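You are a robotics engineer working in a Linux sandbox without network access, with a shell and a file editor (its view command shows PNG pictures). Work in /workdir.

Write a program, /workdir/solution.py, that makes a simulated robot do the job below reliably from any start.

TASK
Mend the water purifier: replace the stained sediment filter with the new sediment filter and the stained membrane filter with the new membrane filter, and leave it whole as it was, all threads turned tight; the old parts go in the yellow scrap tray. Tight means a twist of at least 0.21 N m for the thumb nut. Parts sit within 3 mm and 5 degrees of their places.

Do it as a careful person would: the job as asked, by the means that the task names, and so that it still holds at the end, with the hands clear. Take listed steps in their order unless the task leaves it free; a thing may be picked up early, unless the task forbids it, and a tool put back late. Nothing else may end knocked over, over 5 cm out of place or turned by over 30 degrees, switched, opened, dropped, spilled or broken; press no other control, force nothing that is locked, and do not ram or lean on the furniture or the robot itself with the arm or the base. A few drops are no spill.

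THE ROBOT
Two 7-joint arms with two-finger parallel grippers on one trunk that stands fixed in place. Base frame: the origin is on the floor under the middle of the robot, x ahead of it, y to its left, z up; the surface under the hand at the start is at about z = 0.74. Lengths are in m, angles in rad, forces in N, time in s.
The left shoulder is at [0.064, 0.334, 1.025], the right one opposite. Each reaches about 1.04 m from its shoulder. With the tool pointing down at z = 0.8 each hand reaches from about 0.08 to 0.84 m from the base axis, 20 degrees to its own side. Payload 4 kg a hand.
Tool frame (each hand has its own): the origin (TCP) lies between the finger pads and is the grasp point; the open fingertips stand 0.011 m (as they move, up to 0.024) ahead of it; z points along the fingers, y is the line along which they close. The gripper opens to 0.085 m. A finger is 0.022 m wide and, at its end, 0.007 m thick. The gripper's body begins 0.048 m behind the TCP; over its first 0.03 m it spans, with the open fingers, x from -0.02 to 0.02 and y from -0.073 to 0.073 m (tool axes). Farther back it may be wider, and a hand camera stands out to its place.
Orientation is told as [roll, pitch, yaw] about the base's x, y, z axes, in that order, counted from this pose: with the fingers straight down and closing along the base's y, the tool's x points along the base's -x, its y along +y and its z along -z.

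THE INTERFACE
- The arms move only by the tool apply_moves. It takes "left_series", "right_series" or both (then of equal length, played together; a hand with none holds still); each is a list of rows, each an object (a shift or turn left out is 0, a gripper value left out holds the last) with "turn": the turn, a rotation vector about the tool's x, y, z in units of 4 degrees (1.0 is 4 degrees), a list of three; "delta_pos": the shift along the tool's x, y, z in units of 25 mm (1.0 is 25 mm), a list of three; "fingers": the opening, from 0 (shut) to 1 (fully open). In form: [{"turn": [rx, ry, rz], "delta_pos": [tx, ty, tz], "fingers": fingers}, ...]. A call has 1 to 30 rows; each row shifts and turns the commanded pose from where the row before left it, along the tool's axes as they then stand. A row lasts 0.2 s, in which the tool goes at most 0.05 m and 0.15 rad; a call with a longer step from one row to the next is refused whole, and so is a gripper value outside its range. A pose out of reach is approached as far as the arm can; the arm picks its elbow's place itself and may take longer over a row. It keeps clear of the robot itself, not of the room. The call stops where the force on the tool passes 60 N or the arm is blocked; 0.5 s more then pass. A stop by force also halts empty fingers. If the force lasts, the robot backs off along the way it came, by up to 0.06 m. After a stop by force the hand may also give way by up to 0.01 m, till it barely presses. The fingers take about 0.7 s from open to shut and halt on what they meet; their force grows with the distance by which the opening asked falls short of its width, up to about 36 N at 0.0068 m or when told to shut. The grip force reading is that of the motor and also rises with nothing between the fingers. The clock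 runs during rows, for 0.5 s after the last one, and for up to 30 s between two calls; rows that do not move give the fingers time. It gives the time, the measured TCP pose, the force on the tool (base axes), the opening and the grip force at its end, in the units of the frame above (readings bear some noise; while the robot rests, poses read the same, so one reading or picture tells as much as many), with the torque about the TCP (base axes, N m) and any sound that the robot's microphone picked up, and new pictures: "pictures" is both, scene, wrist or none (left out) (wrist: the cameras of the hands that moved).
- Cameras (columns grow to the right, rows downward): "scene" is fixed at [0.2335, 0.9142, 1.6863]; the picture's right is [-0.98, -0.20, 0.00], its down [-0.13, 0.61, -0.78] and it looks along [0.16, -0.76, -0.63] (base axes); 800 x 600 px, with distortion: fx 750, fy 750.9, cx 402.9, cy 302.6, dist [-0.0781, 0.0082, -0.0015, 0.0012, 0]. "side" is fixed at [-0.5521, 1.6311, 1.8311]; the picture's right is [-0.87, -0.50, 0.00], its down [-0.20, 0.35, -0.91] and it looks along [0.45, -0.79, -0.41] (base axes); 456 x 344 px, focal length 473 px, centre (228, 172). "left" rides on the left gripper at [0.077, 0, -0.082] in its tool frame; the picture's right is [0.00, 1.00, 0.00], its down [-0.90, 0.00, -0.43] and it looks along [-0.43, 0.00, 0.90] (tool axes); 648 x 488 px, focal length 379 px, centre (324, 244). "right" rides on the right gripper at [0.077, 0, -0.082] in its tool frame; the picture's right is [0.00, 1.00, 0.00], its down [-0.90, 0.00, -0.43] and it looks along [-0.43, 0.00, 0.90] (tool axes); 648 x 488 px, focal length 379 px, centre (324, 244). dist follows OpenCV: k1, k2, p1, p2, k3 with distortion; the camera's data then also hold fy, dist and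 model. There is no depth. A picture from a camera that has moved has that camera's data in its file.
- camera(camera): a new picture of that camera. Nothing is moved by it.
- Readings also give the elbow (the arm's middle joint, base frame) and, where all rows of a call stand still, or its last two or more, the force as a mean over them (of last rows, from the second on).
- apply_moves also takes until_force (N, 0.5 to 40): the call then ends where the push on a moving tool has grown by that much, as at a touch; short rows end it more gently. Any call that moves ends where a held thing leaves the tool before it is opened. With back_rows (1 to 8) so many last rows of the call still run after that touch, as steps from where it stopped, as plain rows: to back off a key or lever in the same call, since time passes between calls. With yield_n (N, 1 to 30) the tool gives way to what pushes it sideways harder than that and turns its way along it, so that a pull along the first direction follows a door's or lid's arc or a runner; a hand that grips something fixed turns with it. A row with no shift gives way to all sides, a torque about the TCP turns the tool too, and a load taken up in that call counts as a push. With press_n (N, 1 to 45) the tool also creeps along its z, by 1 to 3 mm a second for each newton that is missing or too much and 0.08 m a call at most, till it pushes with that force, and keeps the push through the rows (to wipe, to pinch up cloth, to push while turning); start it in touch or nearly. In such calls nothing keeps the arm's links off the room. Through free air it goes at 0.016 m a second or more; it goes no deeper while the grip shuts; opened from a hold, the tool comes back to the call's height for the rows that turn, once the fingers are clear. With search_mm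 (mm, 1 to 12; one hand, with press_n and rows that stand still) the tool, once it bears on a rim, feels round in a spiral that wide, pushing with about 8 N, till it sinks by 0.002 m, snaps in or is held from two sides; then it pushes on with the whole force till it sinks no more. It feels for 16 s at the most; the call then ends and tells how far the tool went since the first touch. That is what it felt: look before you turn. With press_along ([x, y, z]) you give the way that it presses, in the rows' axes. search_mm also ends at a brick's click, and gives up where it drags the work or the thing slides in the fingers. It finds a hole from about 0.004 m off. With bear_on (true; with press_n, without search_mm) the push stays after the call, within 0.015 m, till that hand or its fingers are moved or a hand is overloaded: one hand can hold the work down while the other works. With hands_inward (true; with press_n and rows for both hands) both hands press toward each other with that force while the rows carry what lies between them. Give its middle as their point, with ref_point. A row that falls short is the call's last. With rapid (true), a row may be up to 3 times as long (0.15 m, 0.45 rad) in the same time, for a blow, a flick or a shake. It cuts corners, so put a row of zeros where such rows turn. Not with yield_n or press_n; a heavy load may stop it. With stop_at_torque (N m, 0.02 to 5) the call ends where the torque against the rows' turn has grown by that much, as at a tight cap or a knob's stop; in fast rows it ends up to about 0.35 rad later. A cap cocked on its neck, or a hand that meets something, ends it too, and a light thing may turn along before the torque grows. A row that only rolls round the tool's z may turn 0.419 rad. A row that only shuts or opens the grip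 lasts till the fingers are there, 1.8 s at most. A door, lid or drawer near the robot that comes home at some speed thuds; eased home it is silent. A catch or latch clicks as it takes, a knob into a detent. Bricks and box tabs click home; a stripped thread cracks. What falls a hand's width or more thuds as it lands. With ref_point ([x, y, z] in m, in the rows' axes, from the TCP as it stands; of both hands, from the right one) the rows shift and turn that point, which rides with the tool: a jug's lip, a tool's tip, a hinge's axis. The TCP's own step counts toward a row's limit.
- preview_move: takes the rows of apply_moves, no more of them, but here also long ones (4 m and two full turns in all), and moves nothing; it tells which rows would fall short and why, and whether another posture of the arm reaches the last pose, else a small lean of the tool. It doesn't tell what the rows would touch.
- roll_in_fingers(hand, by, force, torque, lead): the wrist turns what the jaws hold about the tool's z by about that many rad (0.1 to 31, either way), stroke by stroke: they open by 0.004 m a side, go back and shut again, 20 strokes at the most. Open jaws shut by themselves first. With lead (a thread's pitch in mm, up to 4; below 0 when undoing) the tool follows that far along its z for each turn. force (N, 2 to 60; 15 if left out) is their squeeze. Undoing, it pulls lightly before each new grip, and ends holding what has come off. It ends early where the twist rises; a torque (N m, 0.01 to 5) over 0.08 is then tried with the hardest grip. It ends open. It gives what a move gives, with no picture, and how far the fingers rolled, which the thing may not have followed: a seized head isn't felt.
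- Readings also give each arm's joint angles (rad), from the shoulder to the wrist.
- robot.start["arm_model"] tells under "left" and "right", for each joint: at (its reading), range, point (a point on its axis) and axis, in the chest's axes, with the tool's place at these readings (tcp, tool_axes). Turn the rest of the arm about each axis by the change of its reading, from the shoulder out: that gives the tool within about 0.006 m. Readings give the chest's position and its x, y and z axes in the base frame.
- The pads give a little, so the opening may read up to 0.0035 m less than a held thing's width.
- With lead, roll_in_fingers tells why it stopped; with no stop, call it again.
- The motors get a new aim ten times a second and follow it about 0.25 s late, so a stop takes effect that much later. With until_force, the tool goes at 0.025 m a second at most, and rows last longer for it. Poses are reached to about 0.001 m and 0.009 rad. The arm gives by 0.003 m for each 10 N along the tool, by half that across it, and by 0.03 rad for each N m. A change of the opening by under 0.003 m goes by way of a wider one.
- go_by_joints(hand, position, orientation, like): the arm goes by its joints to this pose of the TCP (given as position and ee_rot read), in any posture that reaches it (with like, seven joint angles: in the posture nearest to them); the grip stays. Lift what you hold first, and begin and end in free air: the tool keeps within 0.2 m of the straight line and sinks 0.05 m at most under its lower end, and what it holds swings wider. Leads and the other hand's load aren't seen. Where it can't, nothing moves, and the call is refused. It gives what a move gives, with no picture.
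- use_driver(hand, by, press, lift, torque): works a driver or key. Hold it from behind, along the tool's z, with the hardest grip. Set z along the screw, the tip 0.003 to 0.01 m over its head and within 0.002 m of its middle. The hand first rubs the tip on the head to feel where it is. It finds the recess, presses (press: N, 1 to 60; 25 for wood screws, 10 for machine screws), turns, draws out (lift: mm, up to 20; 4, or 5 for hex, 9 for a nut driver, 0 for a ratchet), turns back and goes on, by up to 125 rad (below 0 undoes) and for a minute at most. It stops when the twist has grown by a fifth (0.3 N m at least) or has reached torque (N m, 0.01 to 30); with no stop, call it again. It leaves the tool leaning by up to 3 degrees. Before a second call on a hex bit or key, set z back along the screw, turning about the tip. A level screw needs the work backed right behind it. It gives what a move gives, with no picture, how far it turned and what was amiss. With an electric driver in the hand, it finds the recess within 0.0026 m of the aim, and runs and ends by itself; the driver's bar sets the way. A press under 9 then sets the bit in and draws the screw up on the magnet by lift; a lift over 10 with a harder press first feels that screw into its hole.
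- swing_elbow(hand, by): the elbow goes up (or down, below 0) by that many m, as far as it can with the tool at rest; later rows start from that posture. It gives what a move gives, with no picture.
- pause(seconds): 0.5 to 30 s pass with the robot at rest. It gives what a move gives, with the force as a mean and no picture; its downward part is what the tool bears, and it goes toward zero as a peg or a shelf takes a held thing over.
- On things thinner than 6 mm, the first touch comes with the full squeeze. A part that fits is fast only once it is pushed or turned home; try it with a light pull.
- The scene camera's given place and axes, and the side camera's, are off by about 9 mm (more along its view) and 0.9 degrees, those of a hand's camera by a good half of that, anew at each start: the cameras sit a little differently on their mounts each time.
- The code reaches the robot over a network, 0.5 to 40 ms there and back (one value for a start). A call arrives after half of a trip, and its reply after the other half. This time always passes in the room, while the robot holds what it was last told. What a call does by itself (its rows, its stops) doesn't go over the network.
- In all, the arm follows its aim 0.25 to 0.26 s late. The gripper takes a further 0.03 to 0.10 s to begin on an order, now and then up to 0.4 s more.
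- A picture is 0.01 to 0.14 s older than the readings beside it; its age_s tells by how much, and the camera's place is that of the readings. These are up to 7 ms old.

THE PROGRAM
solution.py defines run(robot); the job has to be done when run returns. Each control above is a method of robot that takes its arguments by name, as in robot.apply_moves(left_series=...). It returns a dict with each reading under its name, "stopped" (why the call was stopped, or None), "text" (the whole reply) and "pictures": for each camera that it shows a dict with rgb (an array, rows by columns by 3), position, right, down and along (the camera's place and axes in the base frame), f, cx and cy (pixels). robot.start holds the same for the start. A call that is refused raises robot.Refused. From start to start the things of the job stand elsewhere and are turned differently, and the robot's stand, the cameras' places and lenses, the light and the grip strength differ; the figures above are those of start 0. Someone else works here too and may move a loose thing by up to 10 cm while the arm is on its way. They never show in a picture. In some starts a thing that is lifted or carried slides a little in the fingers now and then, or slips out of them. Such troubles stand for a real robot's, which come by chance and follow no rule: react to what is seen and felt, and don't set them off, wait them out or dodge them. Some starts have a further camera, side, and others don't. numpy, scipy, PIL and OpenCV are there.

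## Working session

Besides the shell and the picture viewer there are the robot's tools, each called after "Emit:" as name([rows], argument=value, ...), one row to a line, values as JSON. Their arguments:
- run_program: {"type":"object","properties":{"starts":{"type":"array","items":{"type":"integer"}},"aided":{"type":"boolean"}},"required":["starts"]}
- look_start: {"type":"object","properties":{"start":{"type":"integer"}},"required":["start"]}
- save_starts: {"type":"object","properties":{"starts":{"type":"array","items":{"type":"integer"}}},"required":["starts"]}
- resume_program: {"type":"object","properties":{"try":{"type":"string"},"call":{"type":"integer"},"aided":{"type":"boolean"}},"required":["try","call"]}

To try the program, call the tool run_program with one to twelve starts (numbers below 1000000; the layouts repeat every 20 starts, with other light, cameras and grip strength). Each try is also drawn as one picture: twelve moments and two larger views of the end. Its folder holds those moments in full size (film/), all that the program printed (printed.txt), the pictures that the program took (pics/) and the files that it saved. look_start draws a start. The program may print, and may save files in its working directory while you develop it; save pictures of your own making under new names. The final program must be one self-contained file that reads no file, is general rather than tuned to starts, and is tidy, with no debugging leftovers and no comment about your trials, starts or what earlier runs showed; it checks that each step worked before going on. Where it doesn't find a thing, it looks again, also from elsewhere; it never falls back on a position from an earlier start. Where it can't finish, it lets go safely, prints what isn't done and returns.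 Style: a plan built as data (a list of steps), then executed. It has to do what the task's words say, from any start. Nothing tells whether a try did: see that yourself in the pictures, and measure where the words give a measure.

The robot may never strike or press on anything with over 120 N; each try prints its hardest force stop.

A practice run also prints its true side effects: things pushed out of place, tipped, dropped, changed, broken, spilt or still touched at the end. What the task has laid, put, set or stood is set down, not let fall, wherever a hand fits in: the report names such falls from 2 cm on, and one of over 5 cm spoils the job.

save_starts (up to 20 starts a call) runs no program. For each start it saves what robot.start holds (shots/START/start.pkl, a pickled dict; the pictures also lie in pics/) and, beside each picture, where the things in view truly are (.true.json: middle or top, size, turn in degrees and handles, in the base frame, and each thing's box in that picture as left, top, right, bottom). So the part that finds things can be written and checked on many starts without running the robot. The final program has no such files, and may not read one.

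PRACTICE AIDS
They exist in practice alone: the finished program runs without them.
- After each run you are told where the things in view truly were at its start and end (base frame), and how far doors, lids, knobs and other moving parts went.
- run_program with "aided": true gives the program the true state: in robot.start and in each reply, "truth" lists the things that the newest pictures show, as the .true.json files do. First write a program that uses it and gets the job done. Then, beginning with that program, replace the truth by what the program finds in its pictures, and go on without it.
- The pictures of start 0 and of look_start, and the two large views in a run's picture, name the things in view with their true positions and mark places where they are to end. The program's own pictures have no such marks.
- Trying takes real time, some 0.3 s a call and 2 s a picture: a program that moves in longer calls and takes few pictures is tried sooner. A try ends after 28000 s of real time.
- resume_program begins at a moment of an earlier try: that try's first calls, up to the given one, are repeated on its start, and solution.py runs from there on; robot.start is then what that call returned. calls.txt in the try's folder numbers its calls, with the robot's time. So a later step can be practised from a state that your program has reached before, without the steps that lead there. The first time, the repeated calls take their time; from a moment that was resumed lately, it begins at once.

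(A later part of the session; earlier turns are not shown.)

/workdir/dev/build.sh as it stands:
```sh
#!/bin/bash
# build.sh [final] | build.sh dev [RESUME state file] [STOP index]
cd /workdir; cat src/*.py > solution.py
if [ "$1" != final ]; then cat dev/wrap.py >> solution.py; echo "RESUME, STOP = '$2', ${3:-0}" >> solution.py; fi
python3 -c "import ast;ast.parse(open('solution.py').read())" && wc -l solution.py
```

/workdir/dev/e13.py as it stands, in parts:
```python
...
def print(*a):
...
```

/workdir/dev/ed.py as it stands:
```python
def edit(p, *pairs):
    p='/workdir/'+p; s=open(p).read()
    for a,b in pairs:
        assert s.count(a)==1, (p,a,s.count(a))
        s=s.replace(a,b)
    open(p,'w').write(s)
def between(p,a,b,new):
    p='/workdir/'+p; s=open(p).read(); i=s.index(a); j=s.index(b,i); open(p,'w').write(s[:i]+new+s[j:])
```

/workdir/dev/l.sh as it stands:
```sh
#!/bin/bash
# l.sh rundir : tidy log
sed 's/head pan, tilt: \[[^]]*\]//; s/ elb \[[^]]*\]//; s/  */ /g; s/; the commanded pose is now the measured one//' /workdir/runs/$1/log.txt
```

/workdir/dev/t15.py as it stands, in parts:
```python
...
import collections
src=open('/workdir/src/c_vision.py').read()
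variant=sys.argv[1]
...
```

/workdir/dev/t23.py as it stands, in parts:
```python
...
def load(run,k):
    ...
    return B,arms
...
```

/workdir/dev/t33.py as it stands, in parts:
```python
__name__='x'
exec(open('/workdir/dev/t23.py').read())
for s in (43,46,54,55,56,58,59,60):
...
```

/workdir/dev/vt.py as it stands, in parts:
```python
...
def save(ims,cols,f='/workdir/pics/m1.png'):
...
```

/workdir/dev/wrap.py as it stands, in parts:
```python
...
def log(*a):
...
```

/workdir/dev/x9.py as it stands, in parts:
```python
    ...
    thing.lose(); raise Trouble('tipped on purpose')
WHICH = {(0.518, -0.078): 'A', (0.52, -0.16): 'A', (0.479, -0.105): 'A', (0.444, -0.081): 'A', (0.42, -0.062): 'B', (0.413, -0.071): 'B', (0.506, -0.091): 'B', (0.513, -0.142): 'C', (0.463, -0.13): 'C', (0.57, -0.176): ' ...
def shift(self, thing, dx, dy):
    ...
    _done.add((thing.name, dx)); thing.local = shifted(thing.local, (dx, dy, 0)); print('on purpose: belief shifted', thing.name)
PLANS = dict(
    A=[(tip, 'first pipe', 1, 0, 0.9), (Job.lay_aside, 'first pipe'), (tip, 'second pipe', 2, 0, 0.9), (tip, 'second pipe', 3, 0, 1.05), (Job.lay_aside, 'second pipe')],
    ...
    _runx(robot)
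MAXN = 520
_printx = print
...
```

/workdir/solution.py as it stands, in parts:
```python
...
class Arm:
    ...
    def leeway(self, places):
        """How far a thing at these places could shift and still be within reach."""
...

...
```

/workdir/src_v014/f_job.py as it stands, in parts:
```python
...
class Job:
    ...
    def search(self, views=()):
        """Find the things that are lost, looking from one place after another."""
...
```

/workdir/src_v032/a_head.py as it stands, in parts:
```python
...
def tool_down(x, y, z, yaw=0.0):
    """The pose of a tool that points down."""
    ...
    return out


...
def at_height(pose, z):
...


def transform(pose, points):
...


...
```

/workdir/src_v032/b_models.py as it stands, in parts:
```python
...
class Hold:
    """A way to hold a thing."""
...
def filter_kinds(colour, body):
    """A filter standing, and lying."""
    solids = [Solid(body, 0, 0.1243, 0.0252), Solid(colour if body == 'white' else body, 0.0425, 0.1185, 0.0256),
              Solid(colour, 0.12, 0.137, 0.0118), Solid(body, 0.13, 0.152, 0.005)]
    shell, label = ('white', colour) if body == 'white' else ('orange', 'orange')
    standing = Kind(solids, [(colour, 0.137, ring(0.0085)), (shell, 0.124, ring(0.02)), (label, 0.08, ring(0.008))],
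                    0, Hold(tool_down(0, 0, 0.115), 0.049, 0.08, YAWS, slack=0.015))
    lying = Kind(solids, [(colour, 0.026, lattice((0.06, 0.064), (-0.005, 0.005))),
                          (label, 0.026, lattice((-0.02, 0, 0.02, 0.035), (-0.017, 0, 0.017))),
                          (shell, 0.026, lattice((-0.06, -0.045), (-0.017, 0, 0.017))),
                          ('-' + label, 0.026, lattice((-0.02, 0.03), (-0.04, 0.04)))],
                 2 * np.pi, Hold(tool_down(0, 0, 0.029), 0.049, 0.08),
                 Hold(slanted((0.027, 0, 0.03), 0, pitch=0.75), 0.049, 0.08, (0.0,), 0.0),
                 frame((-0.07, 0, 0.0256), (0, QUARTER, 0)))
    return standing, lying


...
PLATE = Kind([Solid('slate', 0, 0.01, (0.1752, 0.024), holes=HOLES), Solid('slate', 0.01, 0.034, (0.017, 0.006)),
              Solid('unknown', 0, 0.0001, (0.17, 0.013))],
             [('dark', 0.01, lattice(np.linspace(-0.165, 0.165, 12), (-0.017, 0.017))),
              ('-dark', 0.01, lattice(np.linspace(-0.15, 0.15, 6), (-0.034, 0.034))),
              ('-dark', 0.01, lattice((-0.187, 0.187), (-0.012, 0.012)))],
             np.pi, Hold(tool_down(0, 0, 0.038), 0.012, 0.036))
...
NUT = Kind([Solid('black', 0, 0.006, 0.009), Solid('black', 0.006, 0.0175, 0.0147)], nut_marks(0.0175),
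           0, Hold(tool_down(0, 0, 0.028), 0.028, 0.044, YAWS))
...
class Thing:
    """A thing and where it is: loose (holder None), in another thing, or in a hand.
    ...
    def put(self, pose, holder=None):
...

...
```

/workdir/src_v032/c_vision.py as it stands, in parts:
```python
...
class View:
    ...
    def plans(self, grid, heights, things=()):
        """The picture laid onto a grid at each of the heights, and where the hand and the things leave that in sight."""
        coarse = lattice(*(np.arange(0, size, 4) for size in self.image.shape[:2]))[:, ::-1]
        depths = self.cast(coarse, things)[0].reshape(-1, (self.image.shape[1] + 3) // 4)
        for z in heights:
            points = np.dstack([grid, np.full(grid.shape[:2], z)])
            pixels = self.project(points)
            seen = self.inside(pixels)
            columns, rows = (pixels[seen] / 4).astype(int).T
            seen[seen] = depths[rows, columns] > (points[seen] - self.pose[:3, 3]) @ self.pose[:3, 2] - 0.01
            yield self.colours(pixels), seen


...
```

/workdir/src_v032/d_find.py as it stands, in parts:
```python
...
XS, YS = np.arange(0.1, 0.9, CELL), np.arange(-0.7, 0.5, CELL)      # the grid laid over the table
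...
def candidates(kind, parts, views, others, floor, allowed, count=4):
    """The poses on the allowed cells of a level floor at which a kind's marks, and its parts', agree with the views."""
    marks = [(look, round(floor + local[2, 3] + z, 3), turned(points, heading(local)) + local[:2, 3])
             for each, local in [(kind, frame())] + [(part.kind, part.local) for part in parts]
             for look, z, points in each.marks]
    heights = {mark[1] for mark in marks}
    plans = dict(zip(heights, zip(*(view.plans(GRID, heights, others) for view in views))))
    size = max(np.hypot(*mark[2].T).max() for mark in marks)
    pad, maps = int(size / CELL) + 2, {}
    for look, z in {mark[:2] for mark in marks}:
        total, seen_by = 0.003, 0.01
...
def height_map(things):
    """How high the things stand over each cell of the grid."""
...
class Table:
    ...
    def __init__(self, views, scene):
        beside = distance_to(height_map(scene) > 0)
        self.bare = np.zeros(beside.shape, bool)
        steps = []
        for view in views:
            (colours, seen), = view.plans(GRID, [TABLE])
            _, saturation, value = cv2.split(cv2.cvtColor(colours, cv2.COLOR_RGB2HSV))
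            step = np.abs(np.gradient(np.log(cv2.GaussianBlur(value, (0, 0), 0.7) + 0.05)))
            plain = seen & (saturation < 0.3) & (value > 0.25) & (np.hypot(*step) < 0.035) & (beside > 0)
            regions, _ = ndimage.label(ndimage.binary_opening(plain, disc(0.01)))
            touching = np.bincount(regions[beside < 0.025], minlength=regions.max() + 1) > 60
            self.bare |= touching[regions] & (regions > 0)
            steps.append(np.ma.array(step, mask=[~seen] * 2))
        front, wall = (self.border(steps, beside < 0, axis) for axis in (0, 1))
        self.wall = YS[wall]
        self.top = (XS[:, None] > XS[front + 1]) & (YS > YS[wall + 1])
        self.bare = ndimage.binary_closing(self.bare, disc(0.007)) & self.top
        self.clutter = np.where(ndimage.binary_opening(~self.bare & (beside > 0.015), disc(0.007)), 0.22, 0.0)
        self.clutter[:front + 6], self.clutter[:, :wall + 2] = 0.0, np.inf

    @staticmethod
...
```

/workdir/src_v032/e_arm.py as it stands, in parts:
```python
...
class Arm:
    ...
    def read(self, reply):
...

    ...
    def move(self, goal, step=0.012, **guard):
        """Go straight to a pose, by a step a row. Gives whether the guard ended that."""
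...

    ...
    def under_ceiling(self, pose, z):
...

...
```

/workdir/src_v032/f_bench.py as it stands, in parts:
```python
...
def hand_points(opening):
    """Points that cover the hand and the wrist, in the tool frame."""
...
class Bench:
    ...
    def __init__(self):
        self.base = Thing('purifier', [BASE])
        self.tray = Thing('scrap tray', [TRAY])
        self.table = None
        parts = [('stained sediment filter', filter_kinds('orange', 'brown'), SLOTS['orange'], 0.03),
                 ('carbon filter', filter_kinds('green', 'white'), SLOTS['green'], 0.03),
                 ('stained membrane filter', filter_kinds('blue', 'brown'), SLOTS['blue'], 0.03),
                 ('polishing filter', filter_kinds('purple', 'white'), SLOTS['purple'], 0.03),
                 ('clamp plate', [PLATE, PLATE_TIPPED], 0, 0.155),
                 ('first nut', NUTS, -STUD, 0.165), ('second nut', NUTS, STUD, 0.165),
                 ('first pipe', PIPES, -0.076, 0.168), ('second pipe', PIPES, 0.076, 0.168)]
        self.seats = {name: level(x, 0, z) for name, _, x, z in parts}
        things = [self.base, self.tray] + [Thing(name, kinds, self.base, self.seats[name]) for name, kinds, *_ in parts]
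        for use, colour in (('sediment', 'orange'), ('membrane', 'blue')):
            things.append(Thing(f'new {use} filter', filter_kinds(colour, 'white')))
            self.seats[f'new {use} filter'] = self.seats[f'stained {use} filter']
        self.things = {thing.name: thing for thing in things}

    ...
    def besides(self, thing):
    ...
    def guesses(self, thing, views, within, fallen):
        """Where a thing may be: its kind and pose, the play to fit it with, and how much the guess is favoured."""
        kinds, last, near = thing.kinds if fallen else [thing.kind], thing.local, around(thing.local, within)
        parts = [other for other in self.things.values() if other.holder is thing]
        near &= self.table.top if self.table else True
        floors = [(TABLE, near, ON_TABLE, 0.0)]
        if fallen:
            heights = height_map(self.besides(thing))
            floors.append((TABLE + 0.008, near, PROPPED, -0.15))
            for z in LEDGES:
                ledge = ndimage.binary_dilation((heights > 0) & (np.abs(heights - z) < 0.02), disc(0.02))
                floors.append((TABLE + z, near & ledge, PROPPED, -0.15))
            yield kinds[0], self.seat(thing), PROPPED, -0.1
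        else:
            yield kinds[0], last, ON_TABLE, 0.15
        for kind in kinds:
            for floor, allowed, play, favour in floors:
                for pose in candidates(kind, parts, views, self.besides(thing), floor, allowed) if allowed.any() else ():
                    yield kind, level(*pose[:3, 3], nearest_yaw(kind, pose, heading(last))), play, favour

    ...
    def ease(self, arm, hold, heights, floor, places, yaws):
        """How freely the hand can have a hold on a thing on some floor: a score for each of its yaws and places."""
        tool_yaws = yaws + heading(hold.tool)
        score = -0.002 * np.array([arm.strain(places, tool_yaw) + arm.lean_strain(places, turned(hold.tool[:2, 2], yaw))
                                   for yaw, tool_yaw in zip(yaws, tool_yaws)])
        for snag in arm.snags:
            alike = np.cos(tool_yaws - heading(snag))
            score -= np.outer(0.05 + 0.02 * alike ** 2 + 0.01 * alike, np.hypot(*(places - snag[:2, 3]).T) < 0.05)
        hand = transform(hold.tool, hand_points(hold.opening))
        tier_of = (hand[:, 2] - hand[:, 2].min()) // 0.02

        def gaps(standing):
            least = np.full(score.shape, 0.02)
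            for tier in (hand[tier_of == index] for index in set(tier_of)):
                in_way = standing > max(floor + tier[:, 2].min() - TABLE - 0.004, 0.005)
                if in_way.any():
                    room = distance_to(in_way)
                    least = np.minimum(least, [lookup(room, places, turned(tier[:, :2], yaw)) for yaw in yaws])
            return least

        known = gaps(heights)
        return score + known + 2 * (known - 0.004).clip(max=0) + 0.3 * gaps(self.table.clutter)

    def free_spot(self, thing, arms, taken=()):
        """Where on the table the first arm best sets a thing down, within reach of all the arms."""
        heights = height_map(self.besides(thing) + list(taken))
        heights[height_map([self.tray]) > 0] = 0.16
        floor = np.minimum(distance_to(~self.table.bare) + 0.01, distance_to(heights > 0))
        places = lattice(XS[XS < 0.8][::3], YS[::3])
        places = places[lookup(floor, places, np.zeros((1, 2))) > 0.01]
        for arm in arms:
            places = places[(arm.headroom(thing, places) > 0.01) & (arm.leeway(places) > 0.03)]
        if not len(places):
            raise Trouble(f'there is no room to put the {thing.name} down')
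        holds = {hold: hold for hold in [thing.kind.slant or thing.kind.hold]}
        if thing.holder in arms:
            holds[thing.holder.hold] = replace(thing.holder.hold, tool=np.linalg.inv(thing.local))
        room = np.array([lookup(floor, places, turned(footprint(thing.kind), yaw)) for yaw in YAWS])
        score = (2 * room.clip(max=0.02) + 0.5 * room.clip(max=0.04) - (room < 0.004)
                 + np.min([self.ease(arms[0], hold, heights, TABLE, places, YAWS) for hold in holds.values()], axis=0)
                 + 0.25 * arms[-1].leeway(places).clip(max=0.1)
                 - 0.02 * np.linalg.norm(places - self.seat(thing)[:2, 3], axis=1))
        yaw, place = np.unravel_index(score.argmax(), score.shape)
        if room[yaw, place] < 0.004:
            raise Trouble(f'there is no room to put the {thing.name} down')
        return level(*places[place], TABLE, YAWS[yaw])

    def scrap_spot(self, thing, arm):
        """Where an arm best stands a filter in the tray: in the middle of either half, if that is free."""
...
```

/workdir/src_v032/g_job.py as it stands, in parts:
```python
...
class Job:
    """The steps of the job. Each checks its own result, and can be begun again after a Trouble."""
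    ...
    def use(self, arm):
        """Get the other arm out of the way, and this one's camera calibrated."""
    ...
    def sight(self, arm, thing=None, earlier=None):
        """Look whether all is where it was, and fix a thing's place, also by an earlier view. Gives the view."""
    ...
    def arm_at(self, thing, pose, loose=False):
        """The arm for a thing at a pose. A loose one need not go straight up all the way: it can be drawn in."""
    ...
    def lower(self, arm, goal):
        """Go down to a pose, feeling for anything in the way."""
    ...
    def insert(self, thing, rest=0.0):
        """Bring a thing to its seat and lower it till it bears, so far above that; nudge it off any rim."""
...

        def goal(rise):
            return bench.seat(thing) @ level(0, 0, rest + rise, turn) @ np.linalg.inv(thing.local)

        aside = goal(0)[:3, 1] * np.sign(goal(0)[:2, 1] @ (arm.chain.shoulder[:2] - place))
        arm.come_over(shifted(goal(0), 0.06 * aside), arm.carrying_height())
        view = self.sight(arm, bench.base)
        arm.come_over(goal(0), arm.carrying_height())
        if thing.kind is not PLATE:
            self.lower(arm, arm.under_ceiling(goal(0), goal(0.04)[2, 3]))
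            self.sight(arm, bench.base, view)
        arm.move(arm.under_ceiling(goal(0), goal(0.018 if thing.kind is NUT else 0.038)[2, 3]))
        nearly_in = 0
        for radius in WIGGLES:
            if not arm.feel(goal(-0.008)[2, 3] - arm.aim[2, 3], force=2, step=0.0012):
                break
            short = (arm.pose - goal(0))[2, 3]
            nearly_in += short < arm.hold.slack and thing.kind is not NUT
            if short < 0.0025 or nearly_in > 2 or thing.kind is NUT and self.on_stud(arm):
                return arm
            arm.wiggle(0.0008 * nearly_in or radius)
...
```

View /workdir/runs/032_start117/film.png

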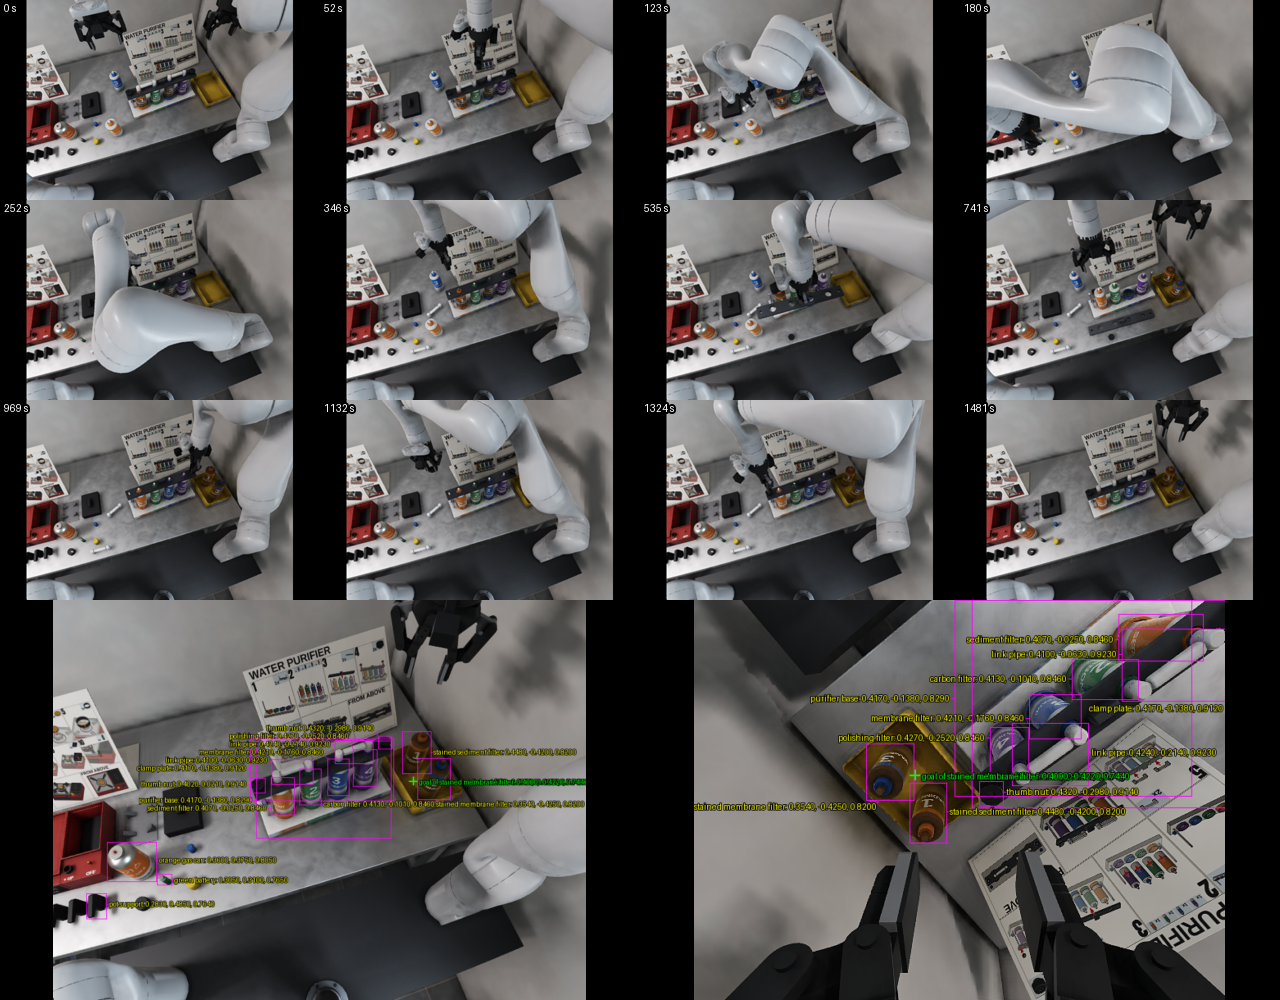

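```bash
cd /workdir; cat dev/t23.py | head -30; python3 - <<'E'
import pickle,glob,re,numpy as np
for r in sorted(glob.glob('/workdir/runs/032_*'))+sorted(glob.glob('/workdir/runs/027_*')):
    st=pickle.load(open(r+'/state01.pkl','rb'))
    ys=[];fm=[]
    for l in open(r+'/log.txt'):
        m=re.search(r'(joints|rows\d+).*?\[(.*?)\] rot \[(.*?)\] F \[(.*?)\]',l)
        if m:
            p=np.array(m[2].split(),float); F=np.array(m[4].split(','),float); ys.append(p[1])
            if m[1]=='joints': fm.append(np.hypot(*F[:2]))
    print(r[-12:],'wall %.3f'%st['table']['wall'],'min y',min(ys),'max side F after travel %.1f'%max(fm), 'leant' , sum('leant' in l for l in open(r+'/log.txt')))
E
```

```text
exec(open('/workdir/dev/vr.py').read())
import time
class R: pass
def load(run,k):
    st=pickle.load(open(f'/workdir/runs/{run}/state{k:02d}.pkl','rb')); B=Bench(); r=R(); r.start=pickle.load(open('/workdir/shots/0/start.pkl','rb')); r.start.update(st['start'])
    arms=[Arm(r,'right'),Arm(r,'left')]; holders={**B.things,**{a.name:a for a in arms}}
    for name,(h,local,lost,*kk) in st['things'].items():
        t=B.things[name]; t.holder,t.local,t.lost=holders.get(h),local,lost
    B.table=Table.__new__(Table); vars(B.table).update(st['table']); tb=B.table
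    if 'top' not in vars(tb): tb.top = (XS[:, None] > XS[np.flatnonzero(tb.bare.any(1))[0] - 3]) & (YS > tb.wall)
    return B,arms
if __name__=='__main__':
  for s in (21,22,24,25,27,28,30,31,32,33):
    B,arms=load(f'022_start{s}',8); out=[]
    out.append('margin %.3f'%min(max(a.headroom(t,B.seat(t)[:2,3]) for a in arms) for t in B.things.values() if t.name in B.seats and 'carbon' not in t.name and 'polish' not in t.name))
    t0=time.process_time()
    for name,k in (('new sediment filter',1),('first nut',2),('first pipe',1)):
        t=B.things[name]; keep=t.kind,t.holder,t.local
        for arm in arms:
          for phase in (0,1):
            t.kind=t.kinds[k]; t.holder=arm; arm.hold=t.kind.slant if phase else t.kind.hold; t.local=np.linalg.inv(arm.hold.tool)
            if phase: t.turn_up()
            try: sp=B.free_spot(t,[arm])
            except Trouble: out.append('none'); continue
            hold=replace(arm.hold,tool=np.linalg.inv(t.local)) if phase else t.kind.slant
            e=B.ease(arm,hold,height_map(B.besides(t)),TABLE,sp[None,:2,3],np.array([heading(sp)]))[0,0]
            out.append('%s%s%d %.0f'%(name.split()[-1][0],arm.name[0],phase,e*1000))
        t.kind,t.holder,t.local=keep
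    print(s,*out,'cpu %.1f'%((time.process_time()-t0)/12),sep=' | ',flush=True)
032_start101 wall -0.484 min y -403.3 max side F after travel 1.3 leant 0
032_start102 wall -0.484 min y -404.6 max side F after travel 1.8 leant 0
032_start104 wall -0.583 min y -461.9 max side F after travel 1.4 leant 0
032_start105 wall -0.484 min y -374.5 max side F after travel 1.8 leant 0
032_start107 wall -0.484 min y -394.4 max side F after travel 1.6 leant 0
032_start108 wall -0.484 min y -386.0 max side F after travel 1.4 leant 0
032_start109 wall -0.481 min y -373.6 max side F after travel 2.2 leant 0
032_start110 wall -0.481 min y -367.5 max side F after travel 1.6 leant 0
032_start111 wall -0.484 min y -397.2 max side F after travel 2.1 leant 0
032_start112 wall -0.493 min y -382.5 max side F after travel 1.4 leant 0
032_start113 wall -0.484 min y -374.6 max side F after travel 1.6 leant 0
032_start117 wall -0.535 min y -486.0 max side F after travel 13.8 leant 0
/027_start43 wall -0.535 min y -449.0 max side F after travel 1.5 leant 0
/027_start46 wall -0.583 min y -464.6 max side F after travel 1.4 leant 0
/027_start54 wall -0.484 min y -384.2 max side F after travel 1.6 leant 0
/027_start55 wall -0.535 min y -444.8 max side F after travel 1.8 leant 0
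/027_start56 wall -0.484 min y -348.8 max side F after travel 1.7 leant 0
/027_start58 wall -0.535 min y -439.3 max side F after travel 1.8 leant 0
/027_start59 wall -0.484 min y -395.0 max side F after travel 1.7 leant 0
/027_start60 wall -0.484 min y -403.5 max side F after travel 1.4 leant 0
```

```bash
cd /workdir; ls shots | tr '\n' ' '; ls shots/17 shots/17/pics; python3 - <<'E'
import json,glob
for s in range(20):
    D={}
    for f in glob.glob(f'/workdir/shots/{s}/pics/*.true.json'):
        j=json.load(open(f)); j=j if isinstance(j,list) else j.get('things',j)
        for x in j: D[x['name']]=x
    if s==17:
        for k,v in D.items(): print({a:b for a,b in v.items() if a in('name','centre','top','size','yaw','tilt')})
    for k,v in D.items():
        if 'leaflet' in k: print(s,k,v.get('centre'),v.get('size'),v.get('yaw'),end=' | ')
    print()
E
```

```text
0 1 10 11 12 13 14 15 16 17 18 19 2 3 4 5 6 7 8 9 shots/17:
pics
start.pkl

shots/17/pics:
000_left.json
000_left.png
000_left.true.json
000_right.json
000_right.png
000_right.true.json
000_scene.json
000_scene.png
000_scene.true.json
000_side.json
000_side.png
000_side.true.json




4 purifier leaflet [0.752, -0.117, 0.873] [0.42, 0.193, 0.265] -85.0 | 


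7 purifier leaflet [0.788, 0.084, 0.873] [0.42, 0.193, 0.265] -87.0 | 









{'name': 'purifier base', 'centre': [0.417, -0.138, 0.829], 'size': [0.36, 0.11, 0.179], 'yaw': -85.0, 'tilt': 0}
{'name': 'sediment filter', 'centre': [0.302, 0.134, 0.816], 'size': [0.052, 0.052, 0.152], 'yaw': 65.0, 'tilt': 0}
{'name': 'carbon filter', 'centre': [0.414, -0.1, 0.846], 'size': [0.052, 0.052, 0.152], 'yaw': -85.0, 'tilt': 0}
{'name': 'membrane filter', 'centre': [0.572, 0.082, 0.816], 'size': [0.052, 0.052, 0.152], 'yaw': 86.0, 'tilt': 0}
{'name': 'polishing filter', 'centre': [0.428, -0.252, 0.846], 'size': [0.052, 0.052, 0.152], 'yaw': -85.0, 'tilt': 0}
{'name': 'clamp plate', 'centre': [0.417, -0.138, 0.912], 'size': [0.35, 0.048, 0.034], 'yaw': -85.0, 'tilt': 0}
{'name': 'link pipe', 'centre': [0.424, -0.214, 0.923], 'size': [0.095, 0.019, 0.031], 'yaw': -85.0, 'tilt': 0}
{'name': 'thumb nut', 'centre': [0.432, -0.298, 0.914], 'size': [0.03, 0.03, 0.018], 'yaw': -85.0, 'tilt': 0}
{'name': 'stained sediment filter', 'centre': [0.406, -0.025, 0.846], 'size': [0.052, 0.052, 0.152], 'yaw': -85.0, 'tilt': 0}
{'name': 'stained membrane filter', 'centre': [0.421, -0.176, 0.846], 'size': [0.052, 0.052, 0.152], 'yaw': -85.0, 'tilt': 0}
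{'name': 'scrap', 'top': [0.4, -0.422, 0.744], 'size': [0.144, 0.194], 'yaw': -86.0}
{'name': 'yellow scrap tray', 'centre': [0.4, -0.422, 0.762], 'size': [0.15, 0.2, 0.045], 'yaw': -86.0, 'tilt': 0}
{'name': 'purifier leaflet', 'centre': [0.669, -0.226, 0.873], 'size': [0.42, 0.193, 0.265], 'yaw': -79.0, 'tilt': 0}
{'name': 'black can cover', 'centre': [0.5, 0.255, 0.762], 'size': [0.097, 0.14, 0.045], 'yaw': -90.0, 'tilt': 0}
17 purifier leaflet [0.669, -0.226, 0.873] [0.42, 0.193, 0.265] -79.0 | 
```

```bash
cd /workdir; cat > dev/t36.py <<'E'
exec(open('/workdir/dev/t23.py').read().split("if __name__")[0])
ims=[]
for r in sorted(glob.glob('/workdir/runs/032_*')):
    r=r.split('/')[-1]; B,arms=load(r,8); tb=B.table; H=height_map(B.scene)
    im=np.zeros(H.shape+(3,),'uint8')+60; im[tb.bare]=(200,200,200); im[tb.clutter>0]=(200,120,60); im[np.isinf(tb.clutter)]=(255,0,0); im[H>0]=(0,0,255)
    im=cv2.resize(im[::-1,::-1][:, 40:],None,fx=1.1,fy=1.1,interpolation=cv2.INTER_NEAREST).copy(); cv2.putText(im,r,(5,15),0,.5,(255,255,255)); ims.append(im)
save(ims,4)
E
OMP_NUM_THREADS=1 python3 dev/t36.py
```

```text
(no output)
```

View /workdir/pics/m1.png

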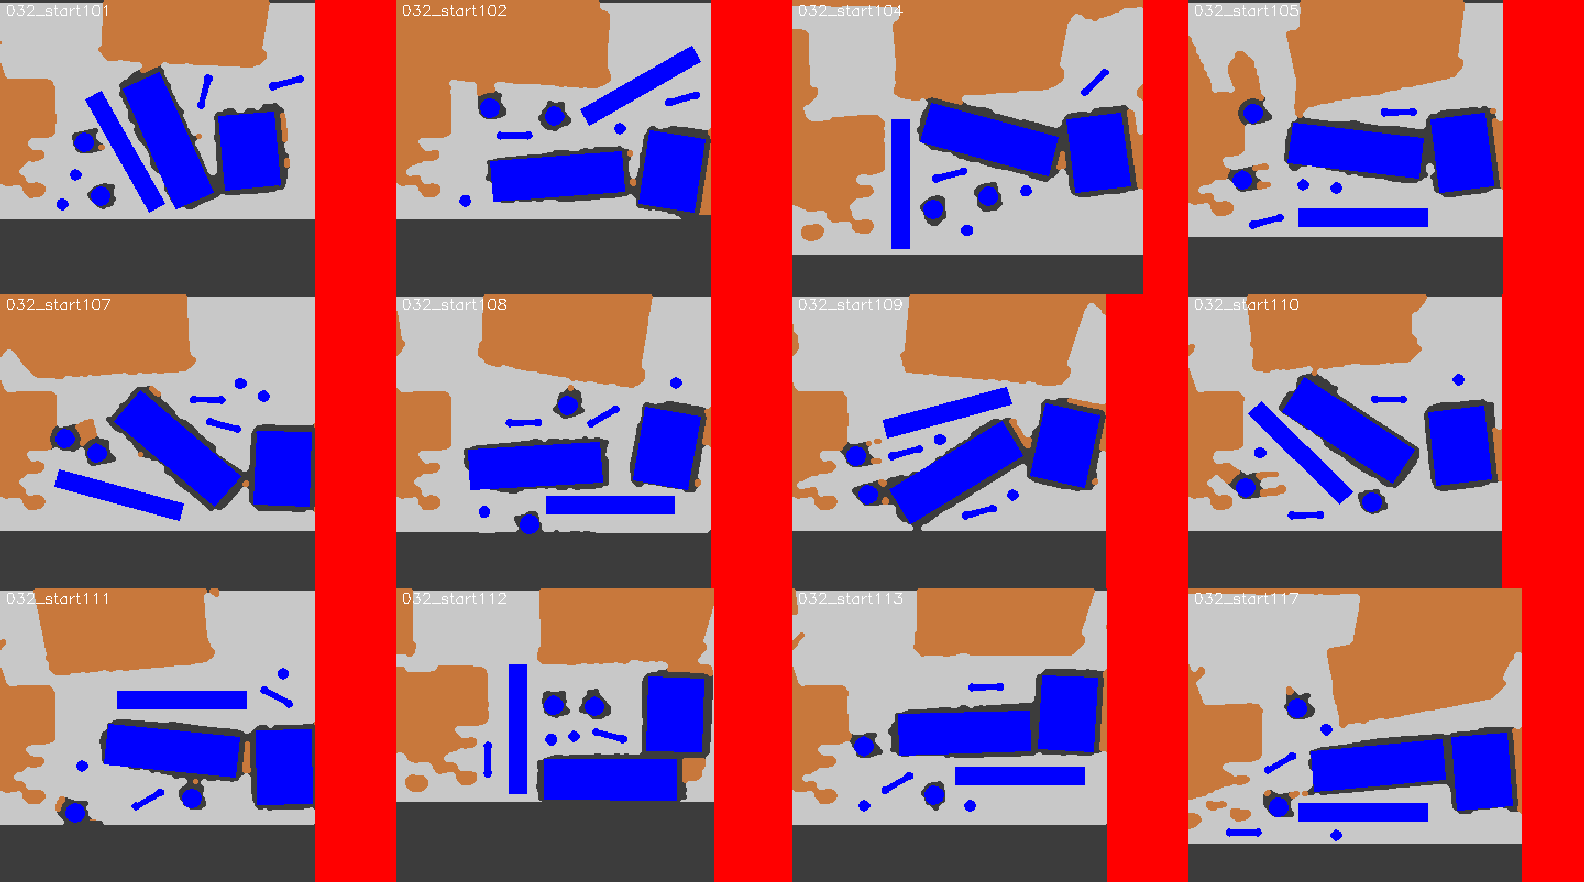

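```bash
cd /workdir; dev/l.sh 032_start102 | awk '$1>=402 && $1<=450' | grep "fit purifier\|LOOK" | cut -c1-110; python3 - <<'E'
import glob,re,numpy as np
for r in sorted(glob.glob('/workdir/runs/032_*')):
    L=open(r+'/log.txt').read().split('\n'); step=None; M={}; W={}; sup=[]; T={}
    for i,l in enumerate(L):
        if ' STEP ' in l: step=int(l.split()[3]); T[step]=float(l.split()[1])
        m=re.search(r' M \[(.*?)\]',l)
        if m: M.setdefault(step,[]).append(float(m[1].split(',')[2]))
        if 'press_n' in l: W[step]=W.get(step,0)+1
        if 'fit purifier' in l and 'LOOK' in L[i-1]: sup.append((float(l.split()[5]),step,L[i-1].split()[3][0]))
    print(r[-3:],'twist',[max(M[k]) for k in (16,17)],'wiggles',W,'low',sorted(sup)[:3])
print(T)
E
```

```text
 402 758.4 LOOK right 
 402 758.4 fit purifier sup 0.68 moved [ 0.1 -0.8 -0. ] at [419.1 -60.9 740. ] -85.5 
 407 778.1 LOOK left 
 410 784.5 LOOK left 
 413 790.9 LOOK left 
 413 790.9 fit purifier sup 0.58 moved [ 0. -0. -0.] at [419.1 -60.9 740. ] -85.5 
 418 803.8 LOOK left 
 422 813.2 LOOK left 
 430 828.1 LOOK left held new membrane filter 
 430 828.1 fit purifier sup 0.55 moved [ 0.7 -0.4 -0. ] at [419.8 -61.3 740. ] -85.9 
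 430 828.1 fit purifier sup 0.55 moved [ 1.8 2.7 -0. ] at [419.8 -61.3 740. ] -85.9 
 430 828.1 fit purifier sup 0.41 moved [ 0.5 2.9 -0. ] at [376.5 -73.1 740. ] -63.3 
 430 828.1 fit purifier sup 0.55 moved [25.8 2.7 -0. ] at [419.8 -61.3 740. ] -85.9 
 430 828.1 fit purifier sup 0.12 moved [9.5 1. 0. ] at [427.5 63. 740. ] -115.9 
 435 842.0 LOOK left held new membrane filter 
 435 842.0 fit purifier sup 0.65 moved [-0.5 1.5 -0. ] at [419.3 -59.8 740. ] -85.8 
 435 842.0 fit purifier sup 0.60 moved [ 0.3 0. -0. ] at [419.6 -59.8 740. ] -86.0 
101 twist [0.59, 0.72] wiggles {18: 1} low [(0.38, 8, 'r'), (0.39, 9, 'r'), (0.45, 1, 'r')]
102 twist [0.52, 0.7] wiggles {12: 3, 13: 1, 18: 2, 19: 1} low [(0.23, 18, 'r'), (0.3, 11, 'l'), (0.4, 18, 'r')]
104 twist [0.55, 0.73] wiggles {12: 2, 18: 2, 19: 1} low [(0.53, 19, 'r'), (0.56, 1, 'r'), (0.58, 1, 'r')]
105 twist [0.61, 0.64] wiggles {12: 3, 18: 1, 19: 1} low [(0.35, 4, 'r'), (0.41, 6, 'r'), (0.44, 11, 'l')]
107 twist [0.67, 0.95] wiggles {12: 4, 18: 2} low [(0.46, 1, 'r'), (0.5, 1, 'r'), (0.5, 2, 'r')]
108 twist [0.54, 0.59] wiggles {11: 1, 14: 1, 19: 1} low [(0.45, 9, 'r'), (0.54, 1, 'r'), (0.55, 19, 'r')]
109 twist [0.54, 0.82] wiggles {12: 1, 18: 3} low [(0.39, 4, 'r'), (0.5, 11, 'l'), (0.53, 15, 'r')]
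110 twist [0.51, 0.87] wiggles {13: 1, 18: 2, 19: 1} low [(0.42, 14, 'l'), (0.49, 1, 'r'), (0.5, 9, 'l')]
111 twist [0.6, 0.72] wiggles {12: 1, 18: 3, 19: 3} low [(0.37, 19, 'r'), (0.49, 9, 'r'), (0.57, 9, 'r')]
112 twist [0.6, 0.84] wiggles {9: 2, 11: 2, 12: 2, 14: 2, 18: 2, 19: 1} low [(0.45, 19, 'r'), (0.52, 13, 'r'), (0.53, 9, 'r')]
113 twist [0.63, 0.78] wiggles {18: 1, 19: 2} low [(0.53, 2, 'r'), (0.53, 2, 'r'), (0.6, 0, 'r')]
117 twist [0.54, 0.77] wiggles {12: 2, 13: 1, 18: 1, 19: 2} low [(0.26, 19, 'r'), (0.42, 1, 'r'), (0.44, 1, 'r')]
{0: 0.0, 1: 59.9, 2: 132.4, 3: 180.4, 4: 319.7, 5: 345.9, 6: 474.8, 7: 511.9, 8: 551.6, 9: 599.9, 10: 673.7, 11: 716.6, 12: 869.7, 13: 929.8, 14: 1083.9, 15: 1238.2, 16: 1260.2, 17: 1316.1, 18: 1343.7, 19: 1404.2, 20: 1475.0}
```

```bash
cd /workdir; cat > /tmp/e.py <<'E'
import sys; sys.path.insert(0,'/workdir/dev')
from ed import *
edit('src/b_models.py', ("Hold(tool_down(0, 0, 0.115), 0.049","Hold(tool_down(0, 0, 0.11), 0.049"))
edit('src/f_bench.py', ("        known = gaps(heights)\n","        known = gaps(np.where(YS > self.table.wall, heights, np.inf))\n"),
 ("""                for pose in candidates(kind, parts, views, self.besides(thing), floor, allowed) if allowed.any() else ():
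""","""                for pose in candidates(kind, parts, views, self.besides(thing), floor, allowed):
"""))
edit('src/d_find.py', ("""    marks = [(look, round(floor""","""    if not allowed.any():
        return []
    marks = [(look, round(floor"""),
 ("        self.clutter[:front + 6], self.clutter[:, :wall + 2] = 0.0, np.inf\n","        self.clutter[:front + 6] = 0.0\n"))
edit('src/c_vision.py', ("and where the hand and the things leave that in sight.","and what the hand and the things leave in sight."))
edit('src/g_job.py', ("""        if thing.kind is not PLATE:
            self.lower(arm, arm.under_ceiling(goal(0), goal(0.04)[2, 3]))
            self.sight(arm, bench.base, view)
        arm.move(arm.under_ceiling(goal(0), goal(0.018 if thing.kind is NUT else 0.038)[2, 3]))
""","""        self.lower(arm, arm.under_ceiling(goal(0), goal(0.05)[2, 3]))
        if thing.kind is not PLATE:
            self.sight(arm, bench.base, view)
            arm.move(at_height(goal(0), arm.aim[2, 3]))
"""))
s=open('/workdir/dev/x9.py').read()
s=s.replace("(0.42, -0.062): 'B'","(0.42, -0.062): 'E', (0.491,-0.079): 'E'").replace("(0.57, -0.176): 'D', (0.528, -0.059): 'D'","(0.57, -0.176): 'E', (0.528, -0.059): 'E'")
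s=s.replace("PLANS = dict(","def left(self): self.use(self.arms[1])\nPLANS = dict(E=[(left,), (Job.lay_aside, 'first pipe'), (Job.lay_aside, 'second pipe'), (Job.put_in, 'second pipe'), (Job.put_in, 'first pipe'), (Job.scrap, 'new sediment filter'), (Job.scrap, 'new membrane filter')],").replace("MAXN = 520","MAXN = 400")
open('/workdir/dev/x10.py','w').write(s)
E
python3 /tmp/e.py; cat > dev/t37.py <<'E'
exec(open('/workdir/dev/t23.py').read().split("if __name__")[0])
ims=[]
for r in sorted(glob.glob('/workdir/runs/032_*'))+sorted(glob.glob('/workdir/runs/027_*')):
    r=r.split('/')[-1]; B,arms=load(r,1); tb=B.table; J=Job.__new__(Job); J.arms=arms; J.bench=B; plate=B.things['clamp plate']; hands=[]; out=[]
    for n in ('first pipe','second pipe','first nut','second nut','clamp plate','stained sediment filter','stained membrane filter'):
        t=B.things[n]; arm=J.arm_at(t,t.pose) if 'stained' not in n else arms[0]; t.holder=arm; arm.hold=t.kind.hold; t.local=np.linalg.inv(arm.hold.tool)
        taken=[Thing('room',[PLATE],None,B.free_spot(plate,arms[:1]))] if plate.holder is B.base else []
        sp=B.free_spot(t,[arm],taken) if 'stained' not in n else B.scrap_spot(t,arm); t.put(sp)
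        h=transform(sp@arm.hold.tool,hand_points(arm.hold.opening)); out.append(round((h[:,1].min()-tb.wall)*1000))
    print(r,out,flush=True)
    H=height_map([t for t in B.scene if t is not B.tray]); HT=height_map([B.tray])
    im=np.zeros(H.shape+(3,),'uint8')+60; im[tb.bare]=(200,200,200); im[tb.clutter>0]=(200,120,60); im[:,YS<tb.wall]=(255,0,0); im[HT>0]=(220,220,0); im[H>0]=(0,0,255)
    im=im[::-1,::-1][:-30, 50:-25].copy(); cv2.putText(im,r,(5,15),0,.5,(255,255,255)); ims.append(im)
save(ims,5)
E
OMP_NUM_THREADS=1 timeout 570 python3 dev/t37.py
```

```text
032_start101 [230, 27, 630, 584, 449, 117, 122]
032_start102 [475, 27, 612, 287, 123, 41, 45]
032_start104 [468, 36, 423, 251, 593, 71, 48]
032_start105 [585, 223, 476, 386, 322, 47, 56]
032_start107 [232, 189, 144, 81, 477, 28, 28]
032_start108 [448, 234, 555, 23, 214, 70, 44]
032_start109 [285, 432, 195, 362, 411, 62, 39]
032_start110 [247, 472, 549, 50, 489, 51, 58]
032_start111 [396, 45, 576, 27, 304, 22, 21]
032_start112 [225, 548, 322, 393, 467, 51, 45]
032_start113 [513, 268, 591, 315, 178, 52, 43]
032_start117 [600, 697, 473, 597, 355, 53, 43]
027_start43 [240, 48, 591, 209, 480, 47, 44]
027_start46 [277, 572, 603, 216, 250, 66, 53]
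027_start54 [432, 252, 320, 86, 53, 38, 55]
027_start55 [222, 78, 572, 42, 328, 31, 24]
027_start56 [438, 602, 339, 360, 133, 108, 71]
027_start58 [204, 463, 644, 168, 427, 38, 31]
027_start59 [33, 286, 539, 180, 288, 71, 42]
027_start60 [250, 477, 62, 221, 493, 68, 46]
```

View /workdir/pics/m1.png

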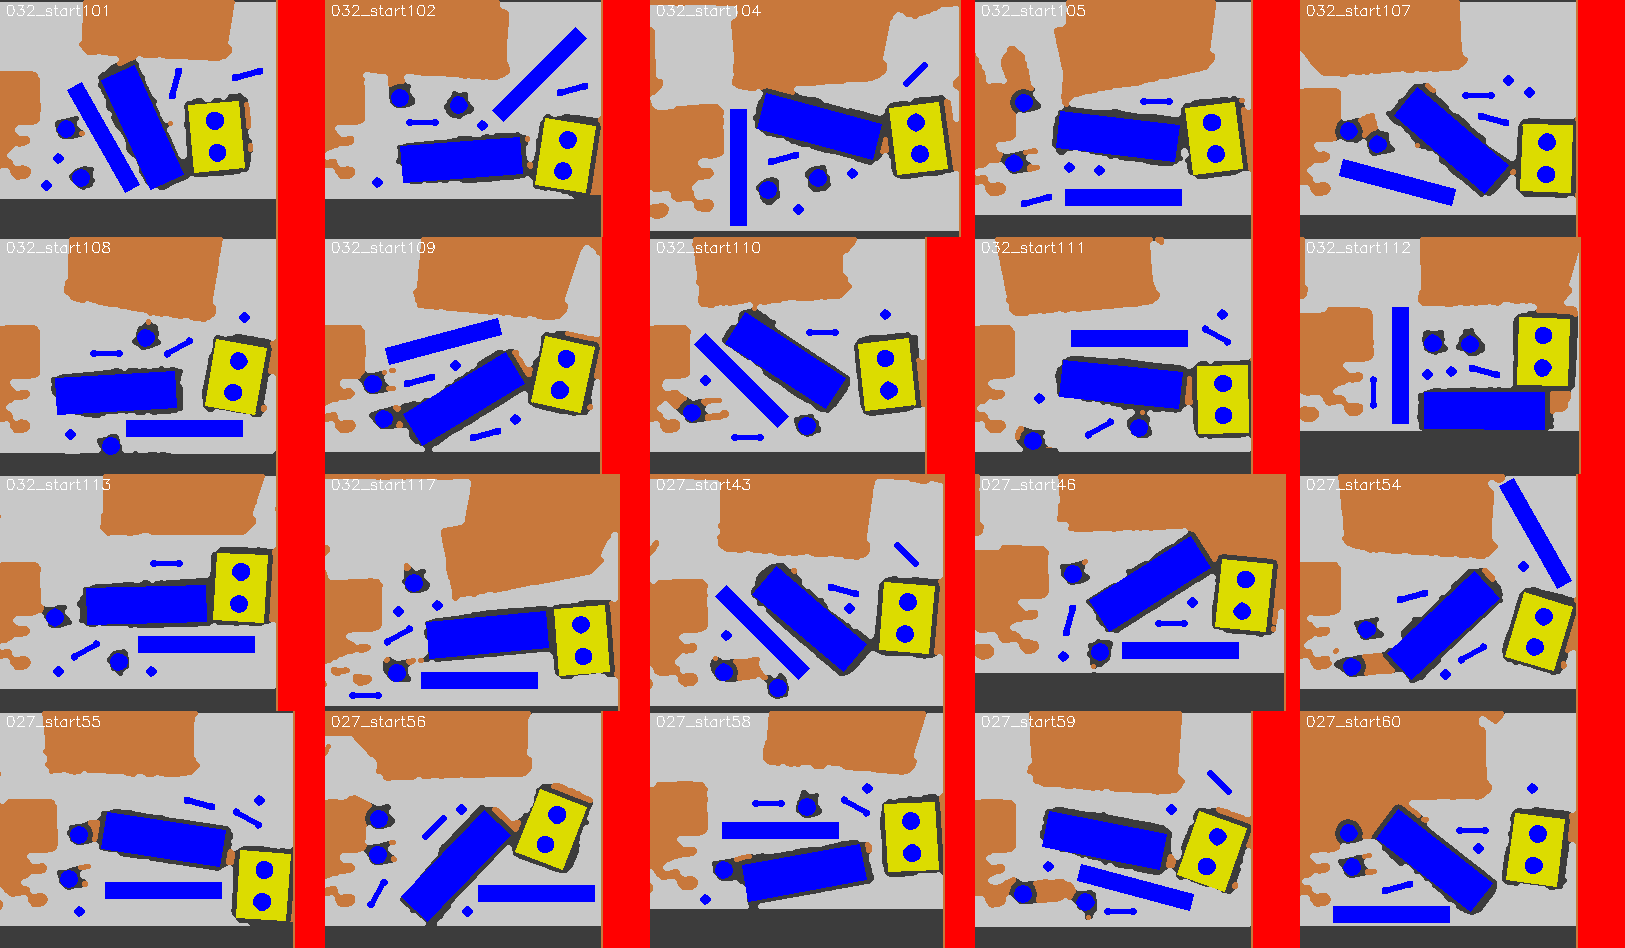

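```bash
cd /workdir; cat > /tmp/e.py <<'E'
import sys; sys.path.insert(0,'/workdir/dev')
from ed import *
edit('src/f_bench.py', ("+ 0.25 * arms[-1].leeway(places).clip(max=0.1)\n","+ 0.25 * np.minimum(arms[-1].leeway(places), places[:, 1] - self.table.wall - 0.07).clip(max=0.1)\n"))
E
python3 /tmp/e.py; dev/build.sh final; cp solution.py dev/final_candidate.py; dev/build.sh dev; cat dev/x10.py >> solution.py
```

```text
1554 solution.py
1650 solution.py
```

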